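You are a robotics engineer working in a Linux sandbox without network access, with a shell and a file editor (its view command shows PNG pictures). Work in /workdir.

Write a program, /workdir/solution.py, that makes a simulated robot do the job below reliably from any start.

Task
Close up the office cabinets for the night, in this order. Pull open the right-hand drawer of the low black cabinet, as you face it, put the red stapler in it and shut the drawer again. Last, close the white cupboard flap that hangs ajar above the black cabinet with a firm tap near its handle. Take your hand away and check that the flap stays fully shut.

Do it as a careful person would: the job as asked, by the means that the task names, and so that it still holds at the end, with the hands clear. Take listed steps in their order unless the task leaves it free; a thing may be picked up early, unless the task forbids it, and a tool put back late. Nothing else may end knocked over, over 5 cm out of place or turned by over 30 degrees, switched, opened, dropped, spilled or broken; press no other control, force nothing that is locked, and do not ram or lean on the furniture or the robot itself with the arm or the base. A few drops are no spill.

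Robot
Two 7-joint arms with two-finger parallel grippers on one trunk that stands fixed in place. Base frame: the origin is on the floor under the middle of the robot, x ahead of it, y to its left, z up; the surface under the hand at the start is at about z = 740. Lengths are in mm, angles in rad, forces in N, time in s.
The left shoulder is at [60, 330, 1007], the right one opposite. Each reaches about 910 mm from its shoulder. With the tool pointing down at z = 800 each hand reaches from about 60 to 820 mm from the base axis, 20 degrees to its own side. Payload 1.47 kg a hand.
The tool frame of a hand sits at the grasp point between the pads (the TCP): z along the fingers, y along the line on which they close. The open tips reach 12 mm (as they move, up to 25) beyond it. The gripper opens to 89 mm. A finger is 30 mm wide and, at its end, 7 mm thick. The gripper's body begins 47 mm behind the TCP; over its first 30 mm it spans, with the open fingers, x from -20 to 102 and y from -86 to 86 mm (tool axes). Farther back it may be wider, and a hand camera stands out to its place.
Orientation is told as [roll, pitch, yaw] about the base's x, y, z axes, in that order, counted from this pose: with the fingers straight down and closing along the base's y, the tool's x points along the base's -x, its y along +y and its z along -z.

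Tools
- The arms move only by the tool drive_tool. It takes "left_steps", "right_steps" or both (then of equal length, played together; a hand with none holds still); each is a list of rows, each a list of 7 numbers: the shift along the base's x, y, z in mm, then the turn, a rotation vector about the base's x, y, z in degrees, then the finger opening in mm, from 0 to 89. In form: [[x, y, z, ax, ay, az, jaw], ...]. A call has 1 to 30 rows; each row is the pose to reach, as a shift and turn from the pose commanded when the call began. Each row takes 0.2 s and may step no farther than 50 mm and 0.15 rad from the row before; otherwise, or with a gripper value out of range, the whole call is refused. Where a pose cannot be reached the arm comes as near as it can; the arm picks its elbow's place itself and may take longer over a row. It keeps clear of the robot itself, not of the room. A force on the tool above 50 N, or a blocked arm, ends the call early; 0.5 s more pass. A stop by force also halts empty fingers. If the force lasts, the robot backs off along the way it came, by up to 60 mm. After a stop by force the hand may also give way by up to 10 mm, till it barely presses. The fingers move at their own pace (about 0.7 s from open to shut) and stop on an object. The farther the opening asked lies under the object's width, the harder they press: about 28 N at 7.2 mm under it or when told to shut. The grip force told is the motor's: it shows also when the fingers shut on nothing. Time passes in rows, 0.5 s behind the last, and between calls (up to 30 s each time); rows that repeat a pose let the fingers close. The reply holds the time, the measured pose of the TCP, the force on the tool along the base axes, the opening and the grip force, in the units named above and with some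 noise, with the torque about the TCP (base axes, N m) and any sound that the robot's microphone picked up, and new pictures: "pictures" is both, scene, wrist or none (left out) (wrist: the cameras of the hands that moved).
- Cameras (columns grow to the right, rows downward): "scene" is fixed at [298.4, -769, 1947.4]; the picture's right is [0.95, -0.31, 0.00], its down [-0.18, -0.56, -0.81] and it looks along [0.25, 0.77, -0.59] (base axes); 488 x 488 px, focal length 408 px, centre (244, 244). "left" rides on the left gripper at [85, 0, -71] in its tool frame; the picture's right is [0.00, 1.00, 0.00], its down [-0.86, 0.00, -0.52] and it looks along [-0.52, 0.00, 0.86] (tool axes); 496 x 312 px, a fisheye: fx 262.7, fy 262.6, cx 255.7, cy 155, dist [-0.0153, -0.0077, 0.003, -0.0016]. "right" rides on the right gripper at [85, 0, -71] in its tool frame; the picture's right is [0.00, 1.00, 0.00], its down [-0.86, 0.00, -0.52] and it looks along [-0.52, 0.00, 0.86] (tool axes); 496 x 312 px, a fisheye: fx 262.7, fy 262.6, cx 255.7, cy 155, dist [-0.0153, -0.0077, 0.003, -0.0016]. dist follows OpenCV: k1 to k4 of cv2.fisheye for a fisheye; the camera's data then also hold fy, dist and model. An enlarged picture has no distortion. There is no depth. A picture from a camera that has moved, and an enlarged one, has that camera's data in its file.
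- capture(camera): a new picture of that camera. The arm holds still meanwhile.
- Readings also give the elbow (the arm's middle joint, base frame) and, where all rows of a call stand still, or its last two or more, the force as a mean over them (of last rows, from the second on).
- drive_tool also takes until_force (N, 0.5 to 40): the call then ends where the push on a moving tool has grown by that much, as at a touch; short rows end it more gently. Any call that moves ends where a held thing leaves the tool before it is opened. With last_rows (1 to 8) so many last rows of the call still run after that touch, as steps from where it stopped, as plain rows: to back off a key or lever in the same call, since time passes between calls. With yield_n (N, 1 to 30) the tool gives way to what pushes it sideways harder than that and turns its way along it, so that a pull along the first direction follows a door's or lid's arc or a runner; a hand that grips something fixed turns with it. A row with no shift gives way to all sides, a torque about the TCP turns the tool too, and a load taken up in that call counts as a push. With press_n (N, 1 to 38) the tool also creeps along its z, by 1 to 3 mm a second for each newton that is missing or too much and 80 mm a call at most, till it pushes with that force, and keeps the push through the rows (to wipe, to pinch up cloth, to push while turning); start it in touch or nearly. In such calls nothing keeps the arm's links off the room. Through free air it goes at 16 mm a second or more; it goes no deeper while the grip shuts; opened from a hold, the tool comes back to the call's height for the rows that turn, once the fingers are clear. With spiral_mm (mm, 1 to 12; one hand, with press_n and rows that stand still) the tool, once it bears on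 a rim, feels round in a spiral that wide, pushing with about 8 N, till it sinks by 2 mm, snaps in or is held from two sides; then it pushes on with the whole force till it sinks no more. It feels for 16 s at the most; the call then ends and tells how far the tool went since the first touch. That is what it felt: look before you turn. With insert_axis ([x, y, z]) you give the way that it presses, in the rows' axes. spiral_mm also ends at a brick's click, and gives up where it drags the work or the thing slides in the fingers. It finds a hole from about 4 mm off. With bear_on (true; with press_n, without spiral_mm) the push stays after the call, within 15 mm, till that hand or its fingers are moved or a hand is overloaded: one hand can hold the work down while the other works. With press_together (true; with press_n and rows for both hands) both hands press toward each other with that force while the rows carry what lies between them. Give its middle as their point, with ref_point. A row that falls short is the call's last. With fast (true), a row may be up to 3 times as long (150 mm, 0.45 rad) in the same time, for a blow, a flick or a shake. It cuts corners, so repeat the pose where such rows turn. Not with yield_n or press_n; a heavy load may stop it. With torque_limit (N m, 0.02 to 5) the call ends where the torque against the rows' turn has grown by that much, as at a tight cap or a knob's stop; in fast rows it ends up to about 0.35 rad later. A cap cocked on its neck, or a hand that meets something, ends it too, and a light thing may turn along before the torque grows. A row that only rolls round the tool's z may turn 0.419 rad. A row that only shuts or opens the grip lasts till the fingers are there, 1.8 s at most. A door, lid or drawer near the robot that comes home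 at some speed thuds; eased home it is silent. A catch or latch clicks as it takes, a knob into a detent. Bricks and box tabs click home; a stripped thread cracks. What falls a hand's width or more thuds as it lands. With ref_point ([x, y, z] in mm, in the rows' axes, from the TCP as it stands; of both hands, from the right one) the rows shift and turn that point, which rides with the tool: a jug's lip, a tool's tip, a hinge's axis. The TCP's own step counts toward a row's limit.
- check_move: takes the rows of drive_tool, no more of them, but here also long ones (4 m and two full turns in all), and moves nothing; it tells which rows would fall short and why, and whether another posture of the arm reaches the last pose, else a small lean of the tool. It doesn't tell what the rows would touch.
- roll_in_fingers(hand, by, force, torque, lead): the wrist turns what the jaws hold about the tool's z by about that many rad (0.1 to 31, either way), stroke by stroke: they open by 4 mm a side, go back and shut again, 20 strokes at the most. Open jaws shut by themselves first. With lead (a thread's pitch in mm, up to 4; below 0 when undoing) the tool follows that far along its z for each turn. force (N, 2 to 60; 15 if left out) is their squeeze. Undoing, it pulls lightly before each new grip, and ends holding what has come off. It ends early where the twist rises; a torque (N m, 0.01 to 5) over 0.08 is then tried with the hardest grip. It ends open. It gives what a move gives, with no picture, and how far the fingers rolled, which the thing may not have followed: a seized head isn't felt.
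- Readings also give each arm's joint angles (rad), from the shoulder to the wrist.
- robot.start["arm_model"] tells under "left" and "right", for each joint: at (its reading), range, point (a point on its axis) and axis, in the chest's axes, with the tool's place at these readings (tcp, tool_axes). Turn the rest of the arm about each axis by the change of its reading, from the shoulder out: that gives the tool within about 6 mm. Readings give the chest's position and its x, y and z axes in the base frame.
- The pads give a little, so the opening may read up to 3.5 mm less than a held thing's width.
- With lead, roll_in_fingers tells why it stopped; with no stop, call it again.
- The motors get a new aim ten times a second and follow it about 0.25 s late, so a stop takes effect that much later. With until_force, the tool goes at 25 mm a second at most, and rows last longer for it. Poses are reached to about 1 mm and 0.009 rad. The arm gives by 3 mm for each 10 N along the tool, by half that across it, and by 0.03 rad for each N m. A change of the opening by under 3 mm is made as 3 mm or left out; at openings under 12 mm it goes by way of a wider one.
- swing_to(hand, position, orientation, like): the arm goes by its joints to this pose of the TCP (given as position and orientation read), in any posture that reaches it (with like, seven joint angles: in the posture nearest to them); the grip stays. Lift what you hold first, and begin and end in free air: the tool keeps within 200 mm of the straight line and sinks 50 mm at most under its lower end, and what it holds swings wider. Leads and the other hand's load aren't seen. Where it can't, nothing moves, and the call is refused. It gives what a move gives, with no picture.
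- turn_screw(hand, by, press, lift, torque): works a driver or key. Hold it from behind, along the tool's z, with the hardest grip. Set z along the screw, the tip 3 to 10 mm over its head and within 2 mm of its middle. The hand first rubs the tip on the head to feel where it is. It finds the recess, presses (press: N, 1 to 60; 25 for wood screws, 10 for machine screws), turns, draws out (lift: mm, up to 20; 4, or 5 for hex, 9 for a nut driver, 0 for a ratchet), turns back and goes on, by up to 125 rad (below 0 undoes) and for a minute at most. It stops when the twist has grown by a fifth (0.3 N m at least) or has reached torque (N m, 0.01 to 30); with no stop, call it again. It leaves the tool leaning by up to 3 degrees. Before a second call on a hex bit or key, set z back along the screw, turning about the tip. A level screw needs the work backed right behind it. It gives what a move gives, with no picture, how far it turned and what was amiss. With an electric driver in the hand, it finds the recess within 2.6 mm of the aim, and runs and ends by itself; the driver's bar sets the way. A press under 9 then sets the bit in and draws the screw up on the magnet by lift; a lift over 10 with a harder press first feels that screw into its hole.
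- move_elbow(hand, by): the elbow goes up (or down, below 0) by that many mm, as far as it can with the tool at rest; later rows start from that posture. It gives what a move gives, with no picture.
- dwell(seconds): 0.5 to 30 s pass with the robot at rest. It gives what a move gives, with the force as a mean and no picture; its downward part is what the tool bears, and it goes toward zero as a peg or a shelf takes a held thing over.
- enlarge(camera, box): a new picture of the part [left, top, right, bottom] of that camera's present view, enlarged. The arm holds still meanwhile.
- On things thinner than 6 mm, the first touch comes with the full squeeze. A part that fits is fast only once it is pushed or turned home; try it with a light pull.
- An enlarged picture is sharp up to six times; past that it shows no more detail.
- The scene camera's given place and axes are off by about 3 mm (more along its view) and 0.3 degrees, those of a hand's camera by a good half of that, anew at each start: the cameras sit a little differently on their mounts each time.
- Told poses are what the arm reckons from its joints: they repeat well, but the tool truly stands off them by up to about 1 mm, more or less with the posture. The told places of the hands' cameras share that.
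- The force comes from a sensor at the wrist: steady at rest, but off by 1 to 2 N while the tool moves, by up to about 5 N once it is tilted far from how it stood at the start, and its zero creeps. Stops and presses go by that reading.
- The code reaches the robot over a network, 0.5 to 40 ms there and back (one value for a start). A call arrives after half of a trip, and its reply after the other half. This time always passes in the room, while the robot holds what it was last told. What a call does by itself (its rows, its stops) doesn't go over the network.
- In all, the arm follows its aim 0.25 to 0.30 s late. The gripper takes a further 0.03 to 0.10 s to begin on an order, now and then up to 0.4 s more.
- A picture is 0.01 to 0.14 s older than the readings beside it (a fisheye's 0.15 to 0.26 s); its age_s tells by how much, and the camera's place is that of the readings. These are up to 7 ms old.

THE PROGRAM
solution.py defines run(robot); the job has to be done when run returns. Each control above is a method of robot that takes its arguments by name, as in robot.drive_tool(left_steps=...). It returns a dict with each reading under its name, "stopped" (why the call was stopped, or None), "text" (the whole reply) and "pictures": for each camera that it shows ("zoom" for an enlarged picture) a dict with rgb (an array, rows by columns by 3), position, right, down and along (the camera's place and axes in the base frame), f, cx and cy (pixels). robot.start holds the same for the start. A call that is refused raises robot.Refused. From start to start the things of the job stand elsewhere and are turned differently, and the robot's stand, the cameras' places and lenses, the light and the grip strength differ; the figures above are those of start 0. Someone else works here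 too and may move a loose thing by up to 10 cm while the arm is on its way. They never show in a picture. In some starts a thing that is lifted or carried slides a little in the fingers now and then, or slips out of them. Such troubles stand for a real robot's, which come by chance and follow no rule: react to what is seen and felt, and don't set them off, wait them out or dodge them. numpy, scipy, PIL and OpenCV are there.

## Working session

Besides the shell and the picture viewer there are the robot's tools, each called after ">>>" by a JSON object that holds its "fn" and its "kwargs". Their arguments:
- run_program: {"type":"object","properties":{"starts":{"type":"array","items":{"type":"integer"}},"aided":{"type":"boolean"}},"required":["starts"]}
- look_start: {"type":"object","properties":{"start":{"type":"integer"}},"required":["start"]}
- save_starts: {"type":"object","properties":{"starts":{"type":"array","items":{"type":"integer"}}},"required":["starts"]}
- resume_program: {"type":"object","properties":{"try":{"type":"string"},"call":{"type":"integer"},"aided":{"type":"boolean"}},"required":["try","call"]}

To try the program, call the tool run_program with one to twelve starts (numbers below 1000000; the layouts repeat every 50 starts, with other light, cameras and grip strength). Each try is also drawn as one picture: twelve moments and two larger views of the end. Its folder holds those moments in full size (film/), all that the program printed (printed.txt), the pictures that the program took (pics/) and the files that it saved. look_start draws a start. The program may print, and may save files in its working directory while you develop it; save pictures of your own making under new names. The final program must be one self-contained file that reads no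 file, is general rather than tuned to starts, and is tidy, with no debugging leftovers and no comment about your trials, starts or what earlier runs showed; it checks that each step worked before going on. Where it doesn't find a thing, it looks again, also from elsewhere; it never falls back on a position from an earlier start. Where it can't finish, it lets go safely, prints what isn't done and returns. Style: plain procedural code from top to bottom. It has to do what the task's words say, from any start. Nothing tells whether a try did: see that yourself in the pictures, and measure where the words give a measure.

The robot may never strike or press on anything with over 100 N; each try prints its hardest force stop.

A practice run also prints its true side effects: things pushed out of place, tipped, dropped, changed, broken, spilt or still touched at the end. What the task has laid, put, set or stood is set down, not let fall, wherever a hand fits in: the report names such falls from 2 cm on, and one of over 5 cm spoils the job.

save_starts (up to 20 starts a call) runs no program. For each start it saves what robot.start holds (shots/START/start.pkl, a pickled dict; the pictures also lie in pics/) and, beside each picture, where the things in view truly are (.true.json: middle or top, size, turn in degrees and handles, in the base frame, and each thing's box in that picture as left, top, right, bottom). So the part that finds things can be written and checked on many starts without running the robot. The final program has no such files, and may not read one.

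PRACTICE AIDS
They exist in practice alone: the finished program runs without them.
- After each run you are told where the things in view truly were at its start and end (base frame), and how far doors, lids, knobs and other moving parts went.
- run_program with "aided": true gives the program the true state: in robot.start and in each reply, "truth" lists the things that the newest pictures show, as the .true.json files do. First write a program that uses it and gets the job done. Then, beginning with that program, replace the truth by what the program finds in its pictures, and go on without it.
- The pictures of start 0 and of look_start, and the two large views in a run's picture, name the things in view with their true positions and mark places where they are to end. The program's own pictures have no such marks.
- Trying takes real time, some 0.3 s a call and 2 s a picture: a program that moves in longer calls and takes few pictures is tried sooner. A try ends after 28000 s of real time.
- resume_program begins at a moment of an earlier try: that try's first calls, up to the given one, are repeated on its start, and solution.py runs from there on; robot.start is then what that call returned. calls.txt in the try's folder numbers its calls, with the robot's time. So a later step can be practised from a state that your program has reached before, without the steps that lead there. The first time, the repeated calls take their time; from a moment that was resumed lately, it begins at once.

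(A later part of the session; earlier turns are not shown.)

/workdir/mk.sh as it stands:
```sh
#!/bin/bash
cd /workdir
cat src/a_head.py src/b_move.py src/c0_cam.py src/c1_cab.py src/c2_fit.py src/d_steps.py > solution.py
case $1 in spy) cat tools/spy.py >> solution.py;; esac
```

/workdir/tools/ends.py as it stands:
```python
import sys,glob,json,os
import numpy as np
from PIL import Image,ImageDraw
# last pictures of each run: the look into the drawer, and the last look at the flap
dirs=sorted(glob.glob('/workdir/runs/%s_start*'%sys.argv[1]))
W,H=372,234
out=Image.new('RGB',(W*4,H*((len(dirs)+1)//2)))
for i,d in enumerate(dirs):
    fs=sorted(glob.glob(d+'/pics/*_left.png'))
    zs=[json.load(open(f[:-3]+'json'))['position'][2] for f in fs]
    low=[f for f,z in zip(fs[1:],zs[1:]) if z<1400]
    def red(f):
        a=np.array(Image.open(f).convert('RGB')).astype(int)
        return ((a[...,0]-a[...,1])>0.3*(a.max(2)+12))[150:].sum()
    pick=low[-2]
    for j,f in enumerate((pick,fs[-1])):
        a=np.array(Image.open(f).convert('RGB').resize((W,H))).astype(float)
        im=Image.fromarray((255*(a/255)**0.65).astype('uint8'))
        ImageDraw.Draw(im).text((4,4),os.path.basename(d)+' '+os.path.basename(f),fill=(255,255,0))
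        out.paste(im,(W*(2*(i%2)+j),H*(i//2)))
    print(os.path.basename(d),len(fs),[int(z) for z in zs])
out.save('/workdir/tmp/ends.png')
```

>>> {"fn": "run_program", "kwargs": {"starts": [601,603,604,607,611,620,621,622,628,657,600,605]}}

```text
start 601: the program ran to its end; ended at 168 s after 102 calls; force stops 0; side effects: none; picture: runs/083_start601/film.png
truly, at the start (base frame, mm): right base drawer middle [899.0, 138.0, 841.0], slid to 0.0 (shut 0.0, open 374.0); stapler middle [831.0, 66.0, 971.0], turned -25.0 degrees; right cupboard flap middle [722.0, 250.0, 1580.0], turned to 20.0 degrees (shut 0.0, open 85.0); price list middle [580.0, 339.0, 959.0], turned 39.0 degrees; service log middle [318.0, 601.0, 961.0], turned 45.0 degrees; colour meter middle [477.0, -432.0, 855.0], turned -105.0 degrees
truly, at the end (base frame, mm): right base drawer middle [899.0, 138.0, 841.0], slid to 0.0 (shut 0.0, open 374.0); right cupboard flap middle [773.0, 300.0, 1571.0], turned to 0.0 degrees (shut 0.0, open 85.0)
truly, parts that move: right base drawer slides from 0 (shut) to 374 (open) mm: 0 at the start, 0 to 296.3 on the way, 0 at the end; right cupboard flap turns from 0 (shut) to 85 (open) degrees: 20 at the start, 0 to 20 on the way, 0 at the end; stapler arm turns from 0 (shut) to 9 (open) degrees: -0 at the start, -0 to 0.5 on the way, -0 at the end; hole punch lever turns from 0 (shut) to 16 (open) degrees: -0 at the start, -0 to -0 on the way, -0 at the end; middle base drawer slides from 0 (shut) to 374 (open) mm: 0 at the start, 0 to 0 on the way, 0 at the end; right base door turns from 0 (shut) to 100 (open) degrees: 0 at the start, 0 to 0 on the way, 0 at the end
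Done: the stapler is in the shut drawer, and the flap stays shut.

start 603: the program ran to its end; ended at 123 s after 63 calls; force stops 0; side effects: none; picture: runs/083_start603/film.png
truly, at the start (base frame, mm): right base drawer middle [899.0, 138.0, 841.0], slid to 0.0 (shut 0.0, open 374.0); stapler middle [882.0, 43.0, 971.0], turned 168.0 degrees; right cupboard flap middle [722.0, 250.0, 1580.0], turned to 20.0 degrees (shut 0.0, open 85.0); price list middle [580.0, 339.0, 959.0], turned 39.0 degrees; service log middle [318.0, 601.0, 961.0], turned 45.0 degrees; colour meter middle [477.0, -432.0, 855.0], turned -105.0 degrees
truly, at the end (base frame, mm): right base drawer middle [899.0, 138.0, 841.0], slid to 0.0 (shut 0.0, open 374.0); right cupboard flap middle [773.0, 300.0, 1571.0], turned to 0.0 degrees (shut 0.0, open 85.0)
truly, parts that move: right base drawer slides from 0 (shut) to 374 (open) mm: 0 at the start, 0 to 296.8 on the way, 0 at the end; right cupboard flap turns from 0 (shut) to 85 (open) degrees: 20 at the start, 0 to 20 on the way, 0 at the end; hole punch lever turns from 0 (shut) to 16 (open) degrees: -0 at the start, -0 to -0 on the way, -0 at the end; stapler arm turns from 0 (shut) to 9 (open) degrees: -0 at the start, -0 to 0.7 on the way, -0 at the end; middle base drawer slides from 0 (shut) to 374 (open) mm: 0 at the start, 0 to 0 on the way, 0 at the end; right base door turns from 0 (shut) to 100 (open) degrees: 0 at the start, 0 to 0 on the way, 0 at the end
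Done: the stapler is in the shut drawer, and the flap stays shut.

start 604: the program ran to its end; ended at 159 s after 97 calls; force stops 0; side effects: none; picture: runs/083_start604/film.png
truly, at the start (base frame, mm): right base drawer middle [828.0, 138.0, 841.0], slid to 0.0 (shut 0.0, open 374.0); stapler middle [730.0, 37.0, 971.0], turned -41.0 degrees; right cupboard flap middle [652.0, 250.0, 1580.0], turned to 20.0 degrees (shut 0.0, open 85.0); price list middle [509.0, 339.0, 959.0], turned 39.0 degrees; service log middle [247.0, 601.0, 961.0], turned 45.0 degrees; colour meter middle [407.0, -432.0, 855.0], turned -105.0 degrees; grants binder middle [594.0, 608.0, 1112.0], turned -45.0 degrees; leases binder middle [547.0, 655.0, 1112.0], turned -45.0 degrees; hole punch lever middle [674.0, 217.0, 1013.0], turned to -0.0 degrees (shut 0.0, open 16.0); travel binder middle [501.0, 701.0, 1112.0], turned -45.0 degrees; middle base drawer middle [516.0, 451.0, 841.0], slid to 0.0 (shut 0.0, open 374.0)
truly, at the end (base frame, mm): right base drawer middle [828.0, 138.0, 841.0], slid to -0.0 (shut 0.0, open 374.0); right cupboard flap middle [702.0, 300.0, 1571.0], turned to -0.0 degrees (shut 0.0, open 85.0); colour meter middle [407.0, -432.0, 855.0], turned -105.0 degrees; mains cable spool middle [382.0, -820.0, 925.0], turned -135.0 degrees
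truly, parts that move: right base drawer slides from 0 (shut) to 374 (open) mm: 0 at the start, 0 to 295.4 on the way, -0 at the end; right cupboard flap turns from 0 (shut) to 85 (open) degrees: 20 at the start, -0 to 20 on the way, -0 at the end; hole punch lever turns from 0 (shut) to 16 (open) degrees: -0 at the start, -0 to -0 on the way, -0 at the end; middle base drawer slides from 0 (shut) to 374 (open) mm: 0 at the start, 0 to 0 on the way, 0 at the end; stapler arm turns from 0 (shut) to 9 (open) degrees: -0 at the start, -0 to 0.1 on the way, -0 at the end; right base door turns from 0 (shut) to 100 (open) degrees: 0 at the start, 0 to 0 on the way, 0 at the end
The stapler slipped out of the fingers.
Done: the stapler is in the shut drawer, and the flap stays shut.

start 607: the program ran to its end; ended at 170 s after 103 calls; force stops 0; side effects: none; picture: runs/083_start607/film.png
truly, at the start (base frame, mm): right base drawer middle [899.0, 138.0, 841.0], slid to 0.0 (shut 0.0, open 374.0); stapler middle [851.0, 21.0, 971.0], turned 68.0 degrees; right cupboard flap middle [722.0, 250.0, 1580.0], turned to 20.0 degrees (shut 0.0, open 85.0); price list middle [580.0, 339.0, 959.0], turned 39.0 degrees; service log middle [318.0, 601.0, 961.0], turned 45.0 degrees; colour meter middle [477.0, -432.0, 855.0], turned -105.0 degrees
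truly, at the end (base frame, mm): right base drawer middle [899.0, 138.0, 841.0], slid to 0.0 (shut 0.0, open 374.0); right cupboard flap middle [773.0, 300.0, 1571.0], turned to -0.0 degrees (shut 0.0, open 85.0)
truly, parts that move: right base drawer slides from 0 (shut) to 374 (open) mm: 0 at the start, 0 to 295.7 on the way, 0 at the end; right cupboard flap turns from 0 (shut) to 85 (open) degrees: 20 at the start, -0 to 20 on the way, -0 at the end; stapler arm turns from 0 (shut) to 9 (open) degrees: -0 at the start, -0 to 1.6 on the way, -0 at the end; hole punch lever turns from 0 (shut) to 16 (open) degrees: -0 at the start, -0 to -0 on the way, -0 at the end; middle base drawer slides from 0 (shut) to 374 (open) mm: 0 at the start, 0 to 0 on the way, 0 at the end; right base door turns from 0 (shut) to 100 (open) degrees: 0 at the start, 0 to 0 on the way, 0 at the end
Done: the stapler is in the shut drawer, and the flap stays shut.

start 611: the program ran to its end; ended at 126 s after 67 calls; force stops 0; side effects: none; picture: runs/083_start611/film.png
truly, at the start (base frame, mm): right base drawer middle [828.0, 138.0, 841.0], slid to 0.0 (shut 0.0, open 374.0); stapler middle [804.0, 42.0, 971.0], turned 7.0 degrees; right cupboard flap middle [652.0, 250.0, 1580.0], turned to 20.0 degrees (shut 0.0, open 85.0); price list middle [509.0, 339.0, 959.0], turned 39.0 degrees; service log middle [247.0, 601.0, 961.0], turned 45.0 degrees; colour meter middle [407.0, -432.0, 855.0], turned -105.0 degrees; grants binder middle [594.0, 608.0, 1112.0], turned -45.0 degrees; leases binder middle [547.0, 655.0, 1112.0], turned -45.0 degrees; hole punch lever middle [674.0, 217.0, 1013.0], turned to -0.0 degrees (shut 0.0, open 16.0);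 travel binder middle [501.0, 701.0, 1112.0], turned -45.0 degrees; middle base drawer middle [516.0, 451.0, 841.0], slid to 0.0 (shut 0.0, open 374.0)
truly, at the end (base frame, mm): right base drawer middle [828.0, 138.0, 841.0], slid to 0.0 (shut 0.0, open 374.0); right cupboard flap middle [702.0, 300.0, 1571.0], turned to 0.0 degrees (shut 0.0, open 85.0); colour meter middle [407.0, -432.0, 855.0], turned -105.0 degrees; mains cable spool middle [382.0, -820.0, 925.0], turned -135.0 degrees
truly, parts that move: right base drawer slides from 0 (shut) to 374 (open) mm: 0 at the start, 0 to 298.1 on the way, 0 at the end; right cupboard flap turns from 0 (shut) to 85 (open) degrees: 20 at the start, 0 to 20 on the way, 0 at the end; hole punch lever turns from 0 (shut) to 16 (open) degrees: -0 at the start, -0 to -0 on the way, -0 at the end; middle base drawer slides from 0 (shut) to 374 (open) mm: 0 at the start, 0 to 0 on the way, 0 at the end; stapler arm turns from 0 (shut) to 9 (open) degrees: -0 at the start, -0 to 5.6 on the way, -0 at the end; right base door turns from 0 (shut) to 100 (open) degrees: 0 at the start, 0 to 0 on the way, 0 at the end
Done: the stapler is in the shut drawer, and the flap stays shut.

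start 620: the program ran to its end; ended at 119 s after 63 calls; force stops 0; side effects: none; picture: runs/083_start620/film.png
truly, at the start (base frame, mm): right base drawer middle [828.0, 138.0, 841.0], slid to 0.0 (shut 0.0, open 374.0); stapler middle [783.0, 39.0, 971.0], turned -173.0 degrees; right cupboard flap middle [652.0, 250.0, 1580.0], turned to 20.0 degrees (shut 0.0, open 85.0); price list middle [509.0, 339.0, 959.0], turned 39.0 degrees; service log middle [247.0, 601.0, 961.0], turned 45.0 degrees; colour meter middle [407.0, -432.0, 855.0], turned -105.0 degrees; grants binder middle [594.0, 608.0, 1112.0], turned -45.0 degrees; leases binder middle [547.0, 655.0, 1112.0], turned -45.0 degrees; hole punch lever middle [674.0, 217.0, 1013.0], turned to -0.0 degrees (shut 0.0, open 16.0); travel binder middle [501.0, 701.0, 1112.0], turned -45.0 degrees; middle base drawer middle [516.0, 451.0, 841.0], slid to 0.0 (shut 0.0, open 374.0)
truly, at the end (base frame, mm): right base drawer middle [828.0, 138.0, 841.0], slid to 0.0 (shut 0.0, open 374.0); right cupboard flap middle [702.0, 300.0, 1571.0], turned to 0.0 degrees (shut 0.0, open 85.0); colour meter middle [407.0, -432.0, 855.0], turned -105.0 degrees; mains cable spool middle [382.0, -820.0, 925.0], turned -135.0 degrees
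truly, parts that move: right base drawer slides from 0 (shut) to 374 (open) mm: 0 at the start, 0 to 297.5 on the way, 0 at the end; right cupboard flap turns from 0 (shut) to 85 (open) degrees: 20 at the start, 0 to 20 on the way, 0 at the end; hole punch lever turns from 0 (shut) to 16 (open) degrees: -0 at the start, -0 to -0 on the way, -0 at the end; middle base drawer slides from 0 (shut) to 374 (open) mm: 0 at the start, 0 to 0 on the way, 0 at the end; stapler arm turns from 0 (shut) to 9 (open) degrees: -0 at the start, -0 to -0 on the way, -0 at the end; right base door turns from 0 (shut) to 100 (open) degrees: 0 at the start, 0 to 0 on the way, 0 at the end
Done: the stapler is in the shut drawer, and the flap stays shut.

start 621: the program ran to its end; ended at 169 s after 100 calls; force stops 0; side effects: none; picture: runs/083_start621/film.png
truly, at the start (base frame, mm): right base drawer middle [899.0, 138.0, 841.0], slid to 0.0 (shut 0.0, open 374.0); stapler middle [835.0, 76.0, 971.0], turned -71.0 degrees; right cupboard flap middle [722.0, 250.0, 1580.0], turned to 20.0 degrees (shut 0.0, open 85.0); price list middle [580.0, 339.0, 959.0], turned 39.0 degrees; service log middle [318.0, 601.0, 961.0], turned 45.0 degrees; colour meter middle [477.0, -432.0, 855.0], turned -105.0 degrees
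truly, at the end (base frame, mm): right base drawer middle [899.0, 138.0, 841.0], slid to 0.0 (shut 0.0, open 374.0); right cupboard flap middle [773.0, 300.0, 1571.0], turned to 0.0 degrees (shut 0.0, open 85.0)
truly, parts that move: right base drawer slides from 0 (shut) to 374 (open) mm: 0 at the start, 0 to 295.5 on the way, 0 at the end; right cupboard flap turns from 0 (shut) to 85 (open) degrees: 20 at the start, 0 to 20 on the way, 0 at the end; stapler arm turns from 0 (shut) to 9 (open) degrees: -0 at the start, -0 to 4.9 on the way, -0 at the end; hole punch lever turns from 0 (shut) to 16 (open) degrees: -0 at the start, -0 to -0 on the way, -0 at the end; middle base drawer slides from 0 (shut) to 374 (open) mm: 0 at the start, 0 to 0 on the way, 0 at the end; right base door turns from 0 (shut) to 100 (open) degrees: 0 at the start, 0 to 0 on the way, 0 at the end
Done: the stapler is in the shut drawer, and the flap stays shut.

start 622: the program ran to its end; ended at 149 s after 85 calls; force stops 0; side effects: none; picture: runs/083_start622/film.png
truly, at the start (base frame, mm): right base drawer middle [899.0, 138.0, 841.0], slid to 0.0 (shut 0.0, open 374.0); stapler middle [875.0, 69.0, 971.0], turned -1.0 degrees; right cupboard flap middle [722.0, 250.0, 1580.0], turned to 20.0 degrees (shut 0.0, open 85.0); price list middle [580.0, 339.0, 959.0], turned 39.0 degrees; service log middle [318.0, 601.0, 961.0], turned 45.0 degrees; colour meter middle [477.0, -432.0, 855.0], turned -105.0 degrees
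truly, at the end (base frame, mm): right base drawer middle [899.0, 138.0, 841.0], slid to -0.0 (shut 0.0, open 374.0); right cupboard flap middle [773.0, 300.0, 1571.0], turned to -0.0 degrees (shut 0.0, open 85.0)
truly, parts that move: right base drawer slides from 0 (shut) to 374 (open) mm: 0 at the start, 0 to 296.7 on the way, -0 at the end; right cupboard flap turns from 0 (shut) to 85 (open) degrees: 20 at the start, -0 to 20 on the way, -0 at the end; hole punch lever turns from 0 (shut) to 16 (open) degrees: -0 at the start, -0 to -0 on the way, -0 at the end; stapler arm turns from 0 (shut) to 9 (open) degrees: -0 at the start, -0 to 2 on the way, -0 at the end; middle base drawer slides from 0 (shut) to 374 (open) mm: 0 at the start, 0 to 0 on the way, 0 at the end; right base door turns from 0 (shut) to 100 (open) degrees: 0 at the start, 0 to 0 on the way, 0 at the end
Done: the stapler is in the shut drawer, and the flap stays shut.

start 628: the program ran to its end; ended at 167 s after 93 calls; force stops 0; side effects: none; picture: runs/083_start628/film.png
truly, at the start (base frame, mm): right base drawer middle [828.0, 138.0, 841.0], slid to 0.0 (shut 0.0, open 374.0); stapler middle [844.0, 77.0, 971.0], turned 45.0 degrees; right cupboard flap middle [652.0, 250.0, 1580.0], turned to 20.0 degrees (shut 0.0, open 85.0); price list middle [509.0, 339.0, 959.0], turned 39.0 degrees; service log middle [247.0, 601.0, 961.0], turned 45.0 degrees; colour meter middle [407.0, -432.0, 855.0], turned -105.0 degrees; grants binder middle [594.0, 608.0, 1112.0], turned -45.0 degrees; leases binder middle [547.0, 655.0, 1112.0], turned -45.0 degrees; hole punch lever middle [674.0, 217.0, 1013.0], turned to -0.0 degrees (shut 0.0, open 16.0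); travel binder middle [501.0, 701.0, 1112.0], turned -45.0 degrees; middle base drawer middle [516.0, 451.0, 841.0], slid to 0.0 (shut 0.0, open 374.0)
truly, at the end (base frame, mm): right base drawer middle [828.0, 138.0, 841.0], slid to 0.0 (shut 0.0, open 374.0); right cupboard flap middle [702.0, 300.0, 1571.0], turned to 0.0 degrees (shut 0.0, open 85.0); colour meter middle [407.0, -432.0, 855.0], turned -105.0 degrees; mains cable spool middle [382.0, -820.0, 925.0], turned -135.0 degrees
truly, parts that move: right base drawer slides from 0 (shut) to 374 (open) mm: 0 at the start, 0 to 296.8 on the way, 0 at the end; right cupboard flap turns from 0 (shut) to 85 (open) degrees: 20 at the start, 0 to 20 on the way, 0 at the end; hole punch lever turns from 0 (shut) to 16 (open) degrees: -0 at the start, -0 to -0 on the way, -0 at the end; middle base drawer slides from 0 (shut) to 374 (open) mm: 0 at the start, 0 to 0 on the way, 0 at the end; stapler arm turns from 0 (shut) to 9 (open) degrees: -0 at the start, -0 to 3.3 on the way, -0 at the end; right base door turns from 0 (shut) to 100 (open) degrees: 0 at the start, 0 to 0 on the way, 0 at the end
Done: the stapler is in the shut drawer, and the flap stays shut.

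start 657: the program ran to its end; ended at 183 s after 112 calls; force stops 0; side effects: none; picture: runs/083_start657/film.png
truly, at the start (base frame, mm): right base drawer middle [899.0, 138.0, 841.0], slid to 0.0 (shut 0.0, open 374.0); stapler middle [851.0, 21.0, 971.0], turned 68.0 degrees; right cupboard flap middle [722.0, 250.0, 1580.0], turned to 20.0 degrees (shut 0.0, open 85.0); price list middle [580.0, 339.0, 959.0], turned 39.0 degrees; service log middle [318.0, 601.0, 961.0], turned 45.0 degrees; colour meter middle [477.0, -432.0, 855.0], turned -105.0 degrees
truly, at the end (base frame, mm): right base drawer middle [899.0, 138.0, 841.0], slid to 0.0 (shut 0.0, open 374.0); right cupboard flap middle [773.0, 300.0, 1571.0], turned to -0.0 degrees (shut 0.0, open 85.0)
truly, parts that move: right base drawer slides from 0 (shut) to 374 (open) mm: 0 at the start, 0 to 298.2 on the way, 0 at the end; right cupboard flap turns from 0 (shut) to 85 (open) degrees: 20 at the start, -0 to 20 on the way, -0 at the end; stapler arm turns from 0 (shut) to 9 (open) degrees: -0 at the start, -0 to 0.2 on the way, -0 at the end; hole punch lever turns from 0 (shut) to 16 (open) degrees: -0 at the start, -0 to -0 on the way, -0 at the end; middle base drawer slides from 0 (shut) to 374 (open) mm: 0 at the start, 0 to 0 on the way, 0 at the end; right base door turns from 0 (shut) to 100 (open) degrees: 0 at the start, 0 to 0 on the way, 0 at the end
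Done: the stapler is in the shut drawer, and the flap stays shut.

start 600: the program ran to its end; ended at 121 s after 62 calls; force stops 0; side effects: none; picture: runs/083_start600/film.png
truly, at the start (base frame, mm): right base drawer middle [864.0, 174.0, 841.0], slid to 0.0 (shut 0.0, open 374.0); stapler middle [824.0, 18.0, 971.0], turned 133.0 degrees; right cupboard flap middle [687.0, 285.0, 1580.0], turned to 20.0 degrees (shut 0.0, open 85.0); price list middle [544.0, 375.0, 959.0], turned 39.0 degrees; colour meter middle [442.0, -397.0, 855.0], turned -105.0 degrees; service log middle [283.0, 636.0, 961.0], turned 45.0 degrees; hole punch lever middle [710.0, 252.0, 1013.0], turned to -0.0 degrees (shut 0.0, open 16.0)
truly, at the end (base frame, mm): right base drawer middle [864.0, 174.0, 841.0], slid to 0.0 (shut 0.0, open 374.0); right cupboard flap middle [737.0, 336.0, 1571.0], turned to 0.0 degrees (shut 0.0, open 85.0); mains cable spool middle [417.0, -785.0, 925.0], turned -135.0 degrees
truly, parts that move: right base drawer slides from 0 (shut) to 374 (open) mm: 0 at the start, 0 to 295.5 on the way, 0 at the end; right cupboard flap turns from 0 (shut) to 85 (open) degrees: 20 at the start, 0 to 20 on the way, 0 at the end; hole punch lever turns from 0 (shut) to 16 (open) degrees: -0 at the start, -0 to -0 on the way, -0 at the end; stapler arm turns from 0 (shut) to 9 (open) degrees: -0 at the start, -0 to 0.7 on the way, -0 at the end; middle base drawer slides from 0 (shut) to 374 (open) mm: 0 at the start, 0 to 0 on the way, 0 at the end; right base door turns from 0 (shut) to 100 (open) degrees: 0 at the start, 0 to 0 on the way, 0 at the end
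Done: the stapler is in the shut drawer, and the flap stays shut.

start 605: the program ran to its end; ended at 130 s after 66 calls; force stops 1, the hardest at 50 N; side effects: none; picture: runs/083_start605/film.png
truly, at the start (base frame, mm): right base drawer middle [438.0, 734.0, 841.0], slid to 0.0 (shut 0.0, open 374.0); stapler middle [439.0, 661.0, 971.0], turned -11.0 degrees; right cupboard flap middle [234.0, 688.0, 1580.0], turned to 20.0 degrees (shut 0.0, open 85.0); hole punch lever middle [274.0, 680.0, 1013.0], turned to -0.0 degrees (shut 0.0, open 16.0); stapler arm middle [440.0, 661.0, 996.0], turned to -0.0 degrees (shut 0.0, open 9.0)
truly, at the end (base frame, mm): right base drawer middle [438.0, 734.0, 841.0], slid to 0.0 (shut 0.0, open 374.0); right cupboard flap middle [234.0, 759.0, 1571.0], turned to 0.0 degrees (shut 0.0, open 85.0)
truly, parts that move: right base drawer slides from 0 (shut) to 374 (open) mm: 0 at the start, 0 to 298.7 on the way, 0 at the end; right cupboard flap turns from 0 (shut) to 85 (open) degrees: 20 at the start, -0 to 20 on the way, 0 at the end; hole punch lever turns from 0 (shut) to 16 (open) degrees: -0 at the start, -0 to -0 on the way, -0 at the end; stapler arm turns from 0 (shut) to 9 (open) degrees: -0 at the start, -0 to -0 on the way, -0 at the end; middle base drawer slides from 0 (shut) to 374 (open) mm: 0 at the start, 0 to 0 on the way, 0 at the end; right base door turns from 0 (shut) to 100 (open) degrees: 0 at the start, 0 to 0 on the way, 0 at the end
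Done: the stapler is in the shut drawer, and the flap stays shut.
```

```bash
cd /workdir && ./mk.sh && grep -c "blocked\|leant\|TROUBLE" runs/083*/trace.txt; grep -ho "\['.*" runs/083*/trace.txt | sort | uniq -c | sort -rn | cut -c1-200 | head -20; cut -c1-215 runs/083_start604/trace.txt | sed -n 10,62p; python3 tools/ends.py 083
```

```text
runs/083_start600/trace.txt:0
runs/083_start601/trace.txt:0
runs/083_start603/trace.txt:0
runs/083_start604/trace.txt:0
runs/083_start605/trace.txt:0
runs/083_start607/trace.txt:0
runs/083_start611/trace.txt:0
runs/083_start620/trace.txt:0
runs/083_start621/trace.txt:0
runs/083_start622/trace.txt:0
runs/083_start628/trace.txt:0
runs/083_start657/trace.txt:0
     25 ['heard: thud']
      3 ['stops so far: 1, the hardest at 50 N']
      1 ['heard: thud', 'stops so far: 1, the hardest at 50 N']
   play l t38 n1 [-136. -342. 1050.] miss 1 F [-0.3 -0.1 -0.7] T [ 0.   -0.11 -0.03] w 37.7 q [ 1.4  0.5  0.   1.3 -0.9  1.8  0.6]   
   play l t40 n10 [ -90. -306. 1190.] miss 1 F [-0.1 -0.3 -0.3] T [-0.02 -0.1   0.02] w 88.7 q [ 1.3  0.1 -0.1  1.6 -1.1  1.2  1.6]   
measure_drawer #1  295.2 
   play l t43 n6 [ -90.  -99. 1190.] miss 1 F [-0.5 -0.4 -0.6] T [-0.04 -0.15  0.  ] w 88.7 q [ 1.1 -0.1 -0.3  1.9 -1.1  0.8  1.4]   
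   play l t44 n1 [ -90. -101. 1190.] miss 1 F [-0.2 -0.2  0.3] T [-0.04 -0.04  0.02] w 88.7 q [ 1.1 -0.1 -0.3  1.9 -1.1  0.8  1.4]   
stapler_seen #2 True [ -1.  64. 955.] h4 r0 
find_stapler #2  ('[ -1.  64. 955.] h4 r0', 'punch', '[-173.  163.  955.] h20 r0') 
   play l t48 n8 [ -10.   61. 1085.] miss 1 F [ 0.4  0.4 -0.3] T [ 0.    0.06 -0.01] w 80.0 q [ 0.5  0.8 -0.2  0.7  0.2  1.4 -0.4]   
stapler_stayed #3 True [  2.  67. 955.] h4 r0 
   play l t52 n2 [   2.   65. 1028.] miss 0 F [0.1 0.  0. ] T [ 0.01 -0.01  0.01] w 80.0 q [ 0.5  0.8 -0.3  0.9  0.3  1.2 -0.4] {'until_force': 4}  
stapler_stayed #4 False [  2.  67. 955.] h4 r0 
   play l t54 n2 [ -11.   60. 1085.] miss 1 F [ 0.  -0.3  0.5] T [ 0.04 -0.02  0.02] w 80.0 q [ 0.5  0.7 -0.3  0.7  0.3  1.4 -0.4]   
stapler_seen #5 True [  5. 156. 955.] h38 r0 
   play l t57 n5 [ -12.  142. 1081.] miss 1 F [ 0.1 -0.1  0.5] T [0.   0.01 0.02] w 80.0 q [ 0.6  0.7 -0.4  1.   0.2  1.   0.1]   
stapler_stayed #6 True [  4. 156. 955.] h37 r0 
   play l t61 n2 [  -1.  152. 1028.] miss 1 F [0.2 0.1 0.2] T [0.   0.02 0.02] w 80.0 q [ 0.6  0.8 -0.4  1.   0.2  0.9  0.1] {'until_force': 4}  
stapler_stayed #7 True [  4. 156. 955.] h37 r0 
   play l t64 n2 [ 16. 166. 987.] miss 1 F [0.3 0.3 0.4] T [-0.01  0.07  0.  ] w 80.0 q [ 0.5  0.9 -0.4  0.9  0.3  0.9  0.1] {'until_force': 4}  
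stapler_stayed #8 True [  5. 156. 955.] h37 r0 
   play l t67 n3 [ 16. 165. 987.] miss 0 F [-0.8 -0.4  0.3] T [ 0.01 -0.03  0.03] w 36.0 q [ 0.5  0.9 -0.4  0.9  0.3  0.9  0.1]   
stapler_stayed #9 True [  5. 156. 955.] h38 r0 
   play l t70 n1 [  16.  165. 1000.] miss 2 F [ 1.1 -1.4  2.5] T [-0.04 -0.05 -0.01] w 35.1 q [ 0.5  0.9 -0.4  0.9  0.3  0.9  0.1]   
lift_stapler #10 True (array([206,  99, 304, 311]), array([212, 104, 298, 311]), 35.1, 28.3, 'lean0 pitch62 h33') 
   play l t74 n15 [ 11. -94. 935.] miss 11 F [0.3 0.6 0.9] T [-0.03  0.12 -0.01] w 0.0 q [ 1.1  0.6 -0.5  1.6  0.   0.6  0.6]  stopped in row 15 (left hand): the held thing left the tool; the commanded pose is now t
   play l t77 n3 [ 12. -95. 936.] miss 2 F [-0.1 -0.   0.5] T [-0.02  0.01  0.01] w 79.5 q [ 1.1  0.6 -0.5  1.6  0.   0.6  0.6]   
   play l t78 n4 [ -18. -119. 1030.] miss 1 F [0.2 0.2 0. ] T [-0.01  0.03  0.  ] w 79.5 q [ 1.2  0.4 -0.6  1.6 -0.1  0.8  0.6]   
   play l t80 n5 [ -90. -100. 1189.] miss 1 F [-0.3 -0.4  0.1] T [-0.02 -0.05  0.03] w 88.7 q [ 1.5 -0.1 -0.7  1.9 -1.1  0.8  1.4]   
   play l t82 n1 [ -90. -100. 1190.] miss 1 F [-0.2 -0.1  0.1] T [-0.04 -0.02 -0.01] w 88.7 q [ 0.9 -0.1 -0.1  1.9 -1.1  0.8  1.4]   
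stapler_seen #11 True [  -8. -105.  812.] h38 r0 
find_stapler #11  ('[  -8. -105.  812.] h38 r0', 'punch', '[-173.  163.  955.] h20 r0') 
   play l t87 n8 [  -2. -101.  943.] miss 1 F [-0.1  0.1  0.2] T [-0.03  0.01 -0.01] w 79.5 q [ 0.7  0.7 -0.   1.1 -0.   1.3  0.5]   
stapler_stayed #12 True [  -5. -103.  812.] h37 r0 
   play l t91 n2 [  4. -96. 885.] miss 1 F [-0.4  0.2  0.5] T [-0.07 -0.01  0.  ] w 79.5 q [ 0.6  0.8 -0.   1.1 -0.1  1.1  0.5] {'until_force': 4}  
stapler_stayed #13 True [  -4. -103.  812.] h37 r0 
   play l t94 n2 [  8. -93. 840.] miss 1 F [ 0.1 -0.1  0.8] T [0.01 0.01 0.  ] w 79.5 q [ 0.6  0.9  0.   1.2 -0.   1.   0.5] {'until_force': 4}  
stapler_stayed #14 True [  -5. -103.  812.] h37 r0 
   play l t97 n3 [  8. -93. 840.] miss 0 F [-1.3  2.1  0.7] T [-0.12  0.05 -0.03] w 36.8 q [ 0.6  0.9  0.   1.2 -0.   1.1  0.5]   
stapler_stayed #15 True [  -5. -103.  812.] h37 r0 
   play l t99 n1 [  8. -94. 851.] miss 1 F [-0.5  0.2 -2. ] T [-0.06 -0.02 -0.01] w 36.8 q [ 0.6  0.9  0.   1.1 -0.   1.1  0.5]   
lift_stapler #16 True (array([196, 117, 313, 311]), array([197, 117, 313, 311]), 36.8, 27.8, 'lean0 pitch85 h-115') 
   play l t102 n5 [-68. -96. 851.] miss 1 F [ 0.1  0.6 -2. ] T [-0.05  0.06 -0.01] w 36.8 q [ 0.6  0.6  0.   1.6 -0.   0.9  0.5]   
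   play l t104 n3 [-67. -96. 840.] miss 13 F [-0.   0.3 -1.3] T [-0.02  0.02  0.  ] w 36.8 q [ 0.6  0.6 -0.   1.6 -0.1  0.8  0.5] {'until_force': 4} stopped in row 3 (left hand): the force on the tool changed by as 
   play l t105 n3 [-68. -96. 840.] miss 1 F [0.1 0.2 0.4] T [-0.02  0.03 -0.01] w 79.5 q [ 0.6  0.6 -0.   1.6 -0.1  0.8  0.5]   
   play l t107 n4 [ -74. -101.  941.] miss 1 F [-0.2 -0.1 -0.5] T [-0.02 -0.02 -0.01] w 79.5 q [ 0.6  0.4  0.   1.5 -0.1  1.1  0.5]   
   play l t109 n8 [ -90.  -99. 1192.] miss 2 F [-0.7  0.1 -0.1] T [-0.07 -0.11 -0.06] w 88.4 q [ 0.8 -0.1  0.   1.9 -1.1  0.8  1.4]   
   play l t110 n1 [ -90. -101. 1190.] miss 1 F [-0.4 -0.4  0. ] T [-0.04 -0.06  0.01] w 88.4 q [ 0.8 -0.1  0.   1.9 -1.1  0.8  1.4]   
stapler_seen #17 False [ -79. -106.  812.] h38 r-0 
   play l t112 n4 [ -90. -240. 1150.] miss 0 F [-0.4 -0.1  0. ] T [-0.04 -0.06 -0.01] w 88.4 q [ 0.9  0.   0.2  1.9 -1.1  1.   1.6]   
stapler_seen #18 True [ -82. -109.  812.] h37 r0 
find_stapler #18  ('[ -82. -109.  812.] h37 r0', 'punch', '[-173.  160.  955.] h21 r0') 
   play l t115 n4 [ -90.  -99. 1190.] miss 1 F [-0.6 -0.2 -0.1] T [-0.06 -0.08 -0.03] w 88.4 q [ 0.8 -0.1  0.   1.9 -1.1  0.8  1.4]   
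   play l t118 n11 [ -89. -347.  880.] miss 2 F [-0.7 -0.3  0.1] T [-0.04 -0.08 -0.08] w 38.3 q [ 1.3  0.8  0.2  1.4 -1.2  1.6  0.8]   
   play l t121 n2 [ -73. -304.  860.] miss 2 F [-0.7 -0.9 -0.6] T [-0.01 -0.15 -0.06] w 38.3 q [ 1.2  0.8  0.2  1.5 -1.3  1.5  0.8] {'until_force': 8}  
083_start600 13 [1299, 1298, 1298, 1297, 1181, 1128, 1091, 1092, 1104, 1299, 1299, 1574, 1575]
083_start601 24 [1299, 1298, 1299, 1297, 1188, 1135, 1188, 1299, 1257, 1198, 1145, 1105, 1105, 1117, 1298, 1182, 1128, 1089, 1090, 1101, 1298, 1298, 1575, 1573]
083_start603 13 [1299, 1299, 1297, 1298, 1177, 1130, 1099, 1100, 1111, 1298, 1298, 1573, 1574]
083_start604 23 [1299, 1298, 1298, 1297, 1178, 1121, 1177, 1182, 1129, 1088, 1088, 1102, 1298, 1020, 962, 916, 916, 928, 1297, 1258, 1299, 1574, 1574]
083_start605 13 [1299, 1298, 1298, 1299, 1176, 1121, 1078, 1078, 1089, 1297, 1298, 1575, 1575]
083_start607 24 [1299, 1298, 1298, 1298, 1153, 1105, 1076, 1076, 1089, 1298, 1259, 1183, 1127, 1183, 1297, 1180, 1128, 1092, 1092, 1105, 1298, 1299, 1574, 1575]
083_start611 13 [1299, 1298, 1298, 1298, 1188, 1135, 1099, 1099, 1111, 1299, 1298, 1574, 1574]
083_start620 13 [1299, 1298, 1298, 1298, 1182, 1125, 1087, 1087, 1098, 1299, 1299, 1573, 1574]
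083_start621 23 [1299, 1298, 1298, 1298, 1192, 1140, 1104, 1190, 1179, 1128, 1095, 1095, 1107, 1298, 1187, 1136, 1100, 1100, 1112, 1298, 1298, 1574, 1574]
083_start622 19 [1299, 1298, 1297, 1298, 1189, 1144, 1115, 1115, 1127, 1298, 1186, 1136, 1100, 1100, 1113, 1298, 1298, 1574, 1574]
083_start628 20 [1299, 1298, 1298, 1298, 1184, 1135, 1105, 1105, 1118, 1298, 1181, 1129, 1089, 1089, 1101, 1298, 1299, 1574, 1574, 1574]
083_start657 26 [1299, 1298, 1299, 1299, 1153, 1106, 1077, 1077, 1088, 1298, 1258, 1198, 1143, 1104, 1104, 1116, 1298, 1183, 1129, 1089, 1093, 1103, 1299, 1298, 1575, 1574]
```

View /workdir/tmp/ends.png

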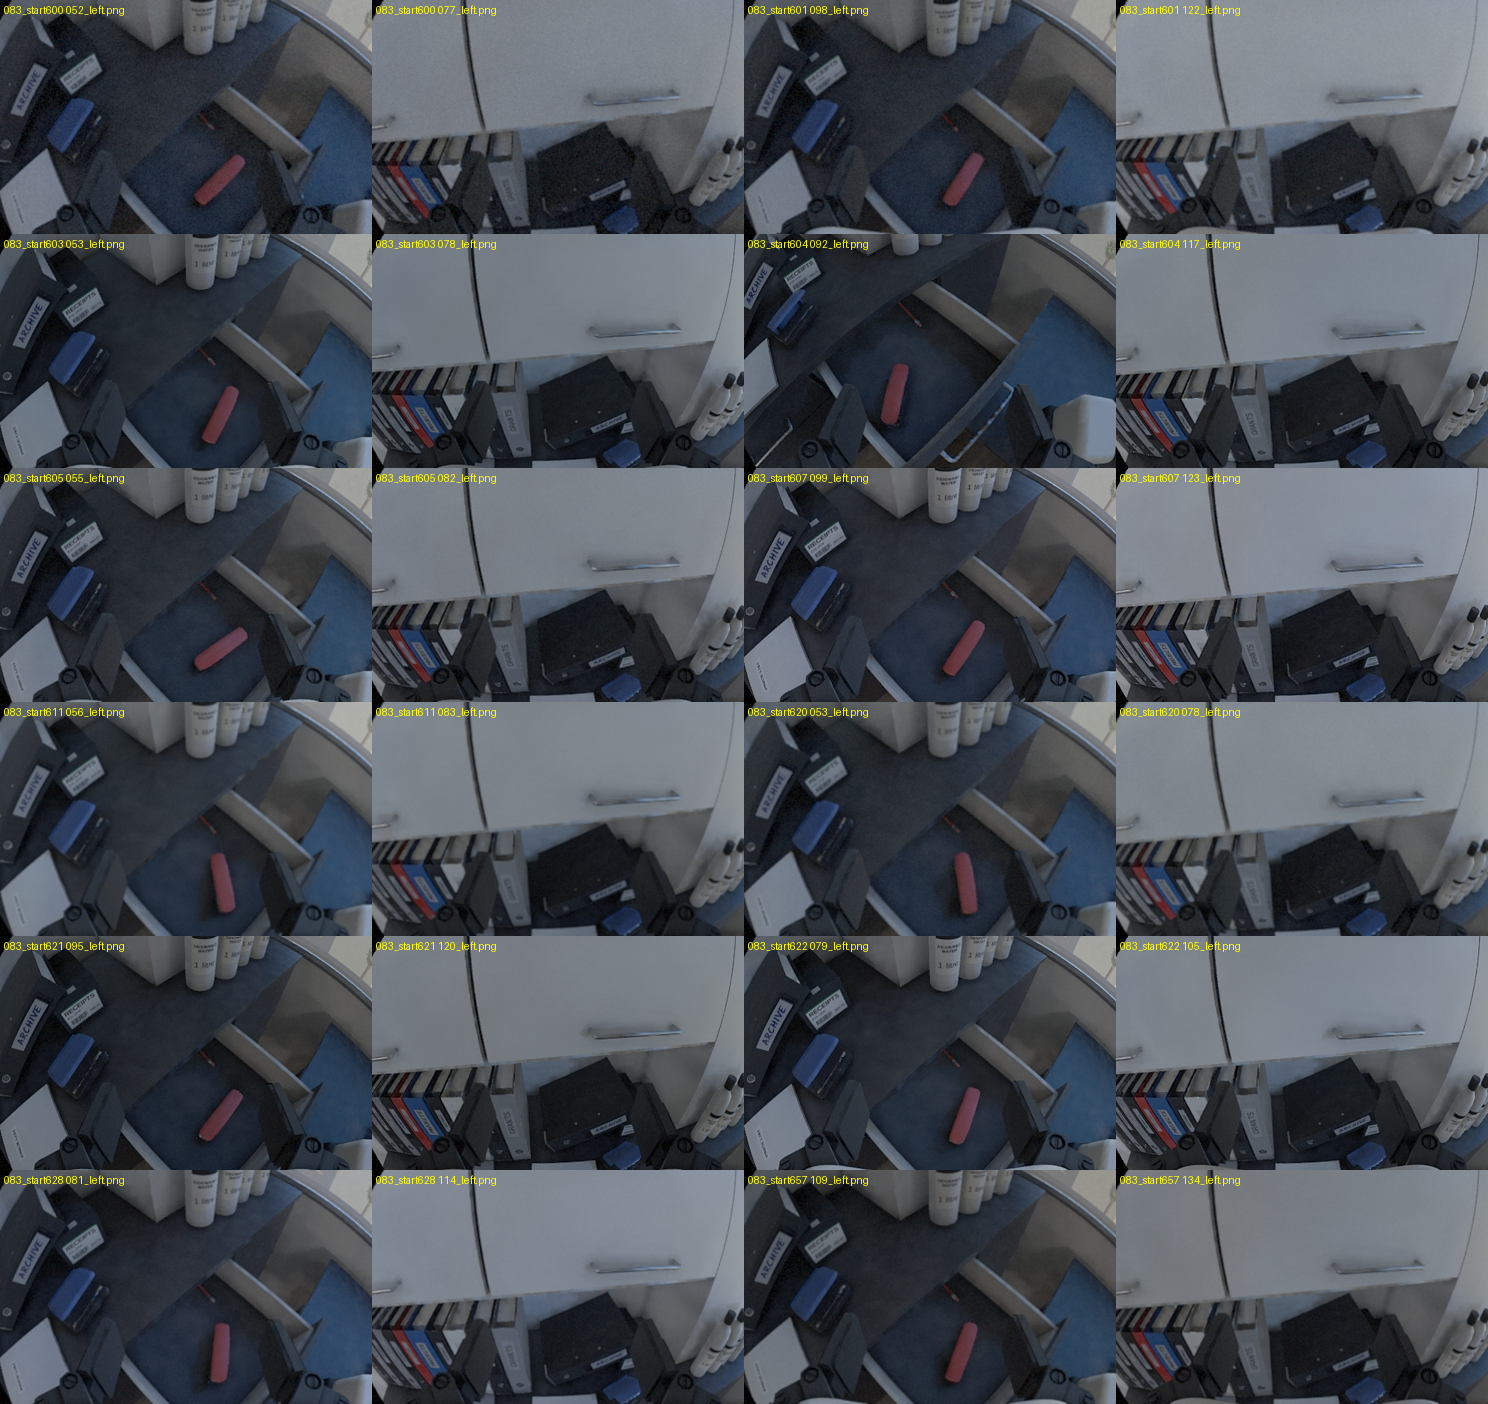

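```bash
cd /workdir && cmp solution.py tmp/solution_clean_v8.py && echo clean && python3 - <<'E'
import ast,re,collections
s=open('/workdir/solution.py').read(); t=ast.parse(s)
loads=collections.Counter(n.id for n in ast.walk(t) if isinstance(n,ast.Name) and isinstance(n.ctx,ast.Load))
names=[]
for n in t.body:
    if isinstance(n,(ast.FunctionDef,ast.ClassDef)): names.append(n.name)
    elif isinstance(n,ast.Assign): names+=[x.id for x in n.targets]
    elif isinstance(n,(ast.Import,ast.ImportFrom)): names+=[a.asname or a.name for a in n.names]
print('unused',[n for n in names if not loads[n]],'dups',[n for n,c in collections.Counter(names).items() if c>1])
for f in t.body:
    if isinstance(f,ast.FunctionDef):
        l={n.id for n in ast.walk(f) if isinstance(n,ast.Name) and isinstance(n.ctx,ast.Load)}
        st={n.id for n in ast.walk(f) if isinstance(n,ast.Name) and isinstance(n.ctx,ast.Store)}|{a.arg for a in f.args.args}
        if st-l-{'_'}: print(f.name,st-l)
print(len(s.splitlines()),'lines; open/truth/pickle:',re.findall(r'\bopen\(|truth|pickle',s))
E
```

```text
clean
unused ['run'] dups []
1210 lines; open/truth/pickle: []
```

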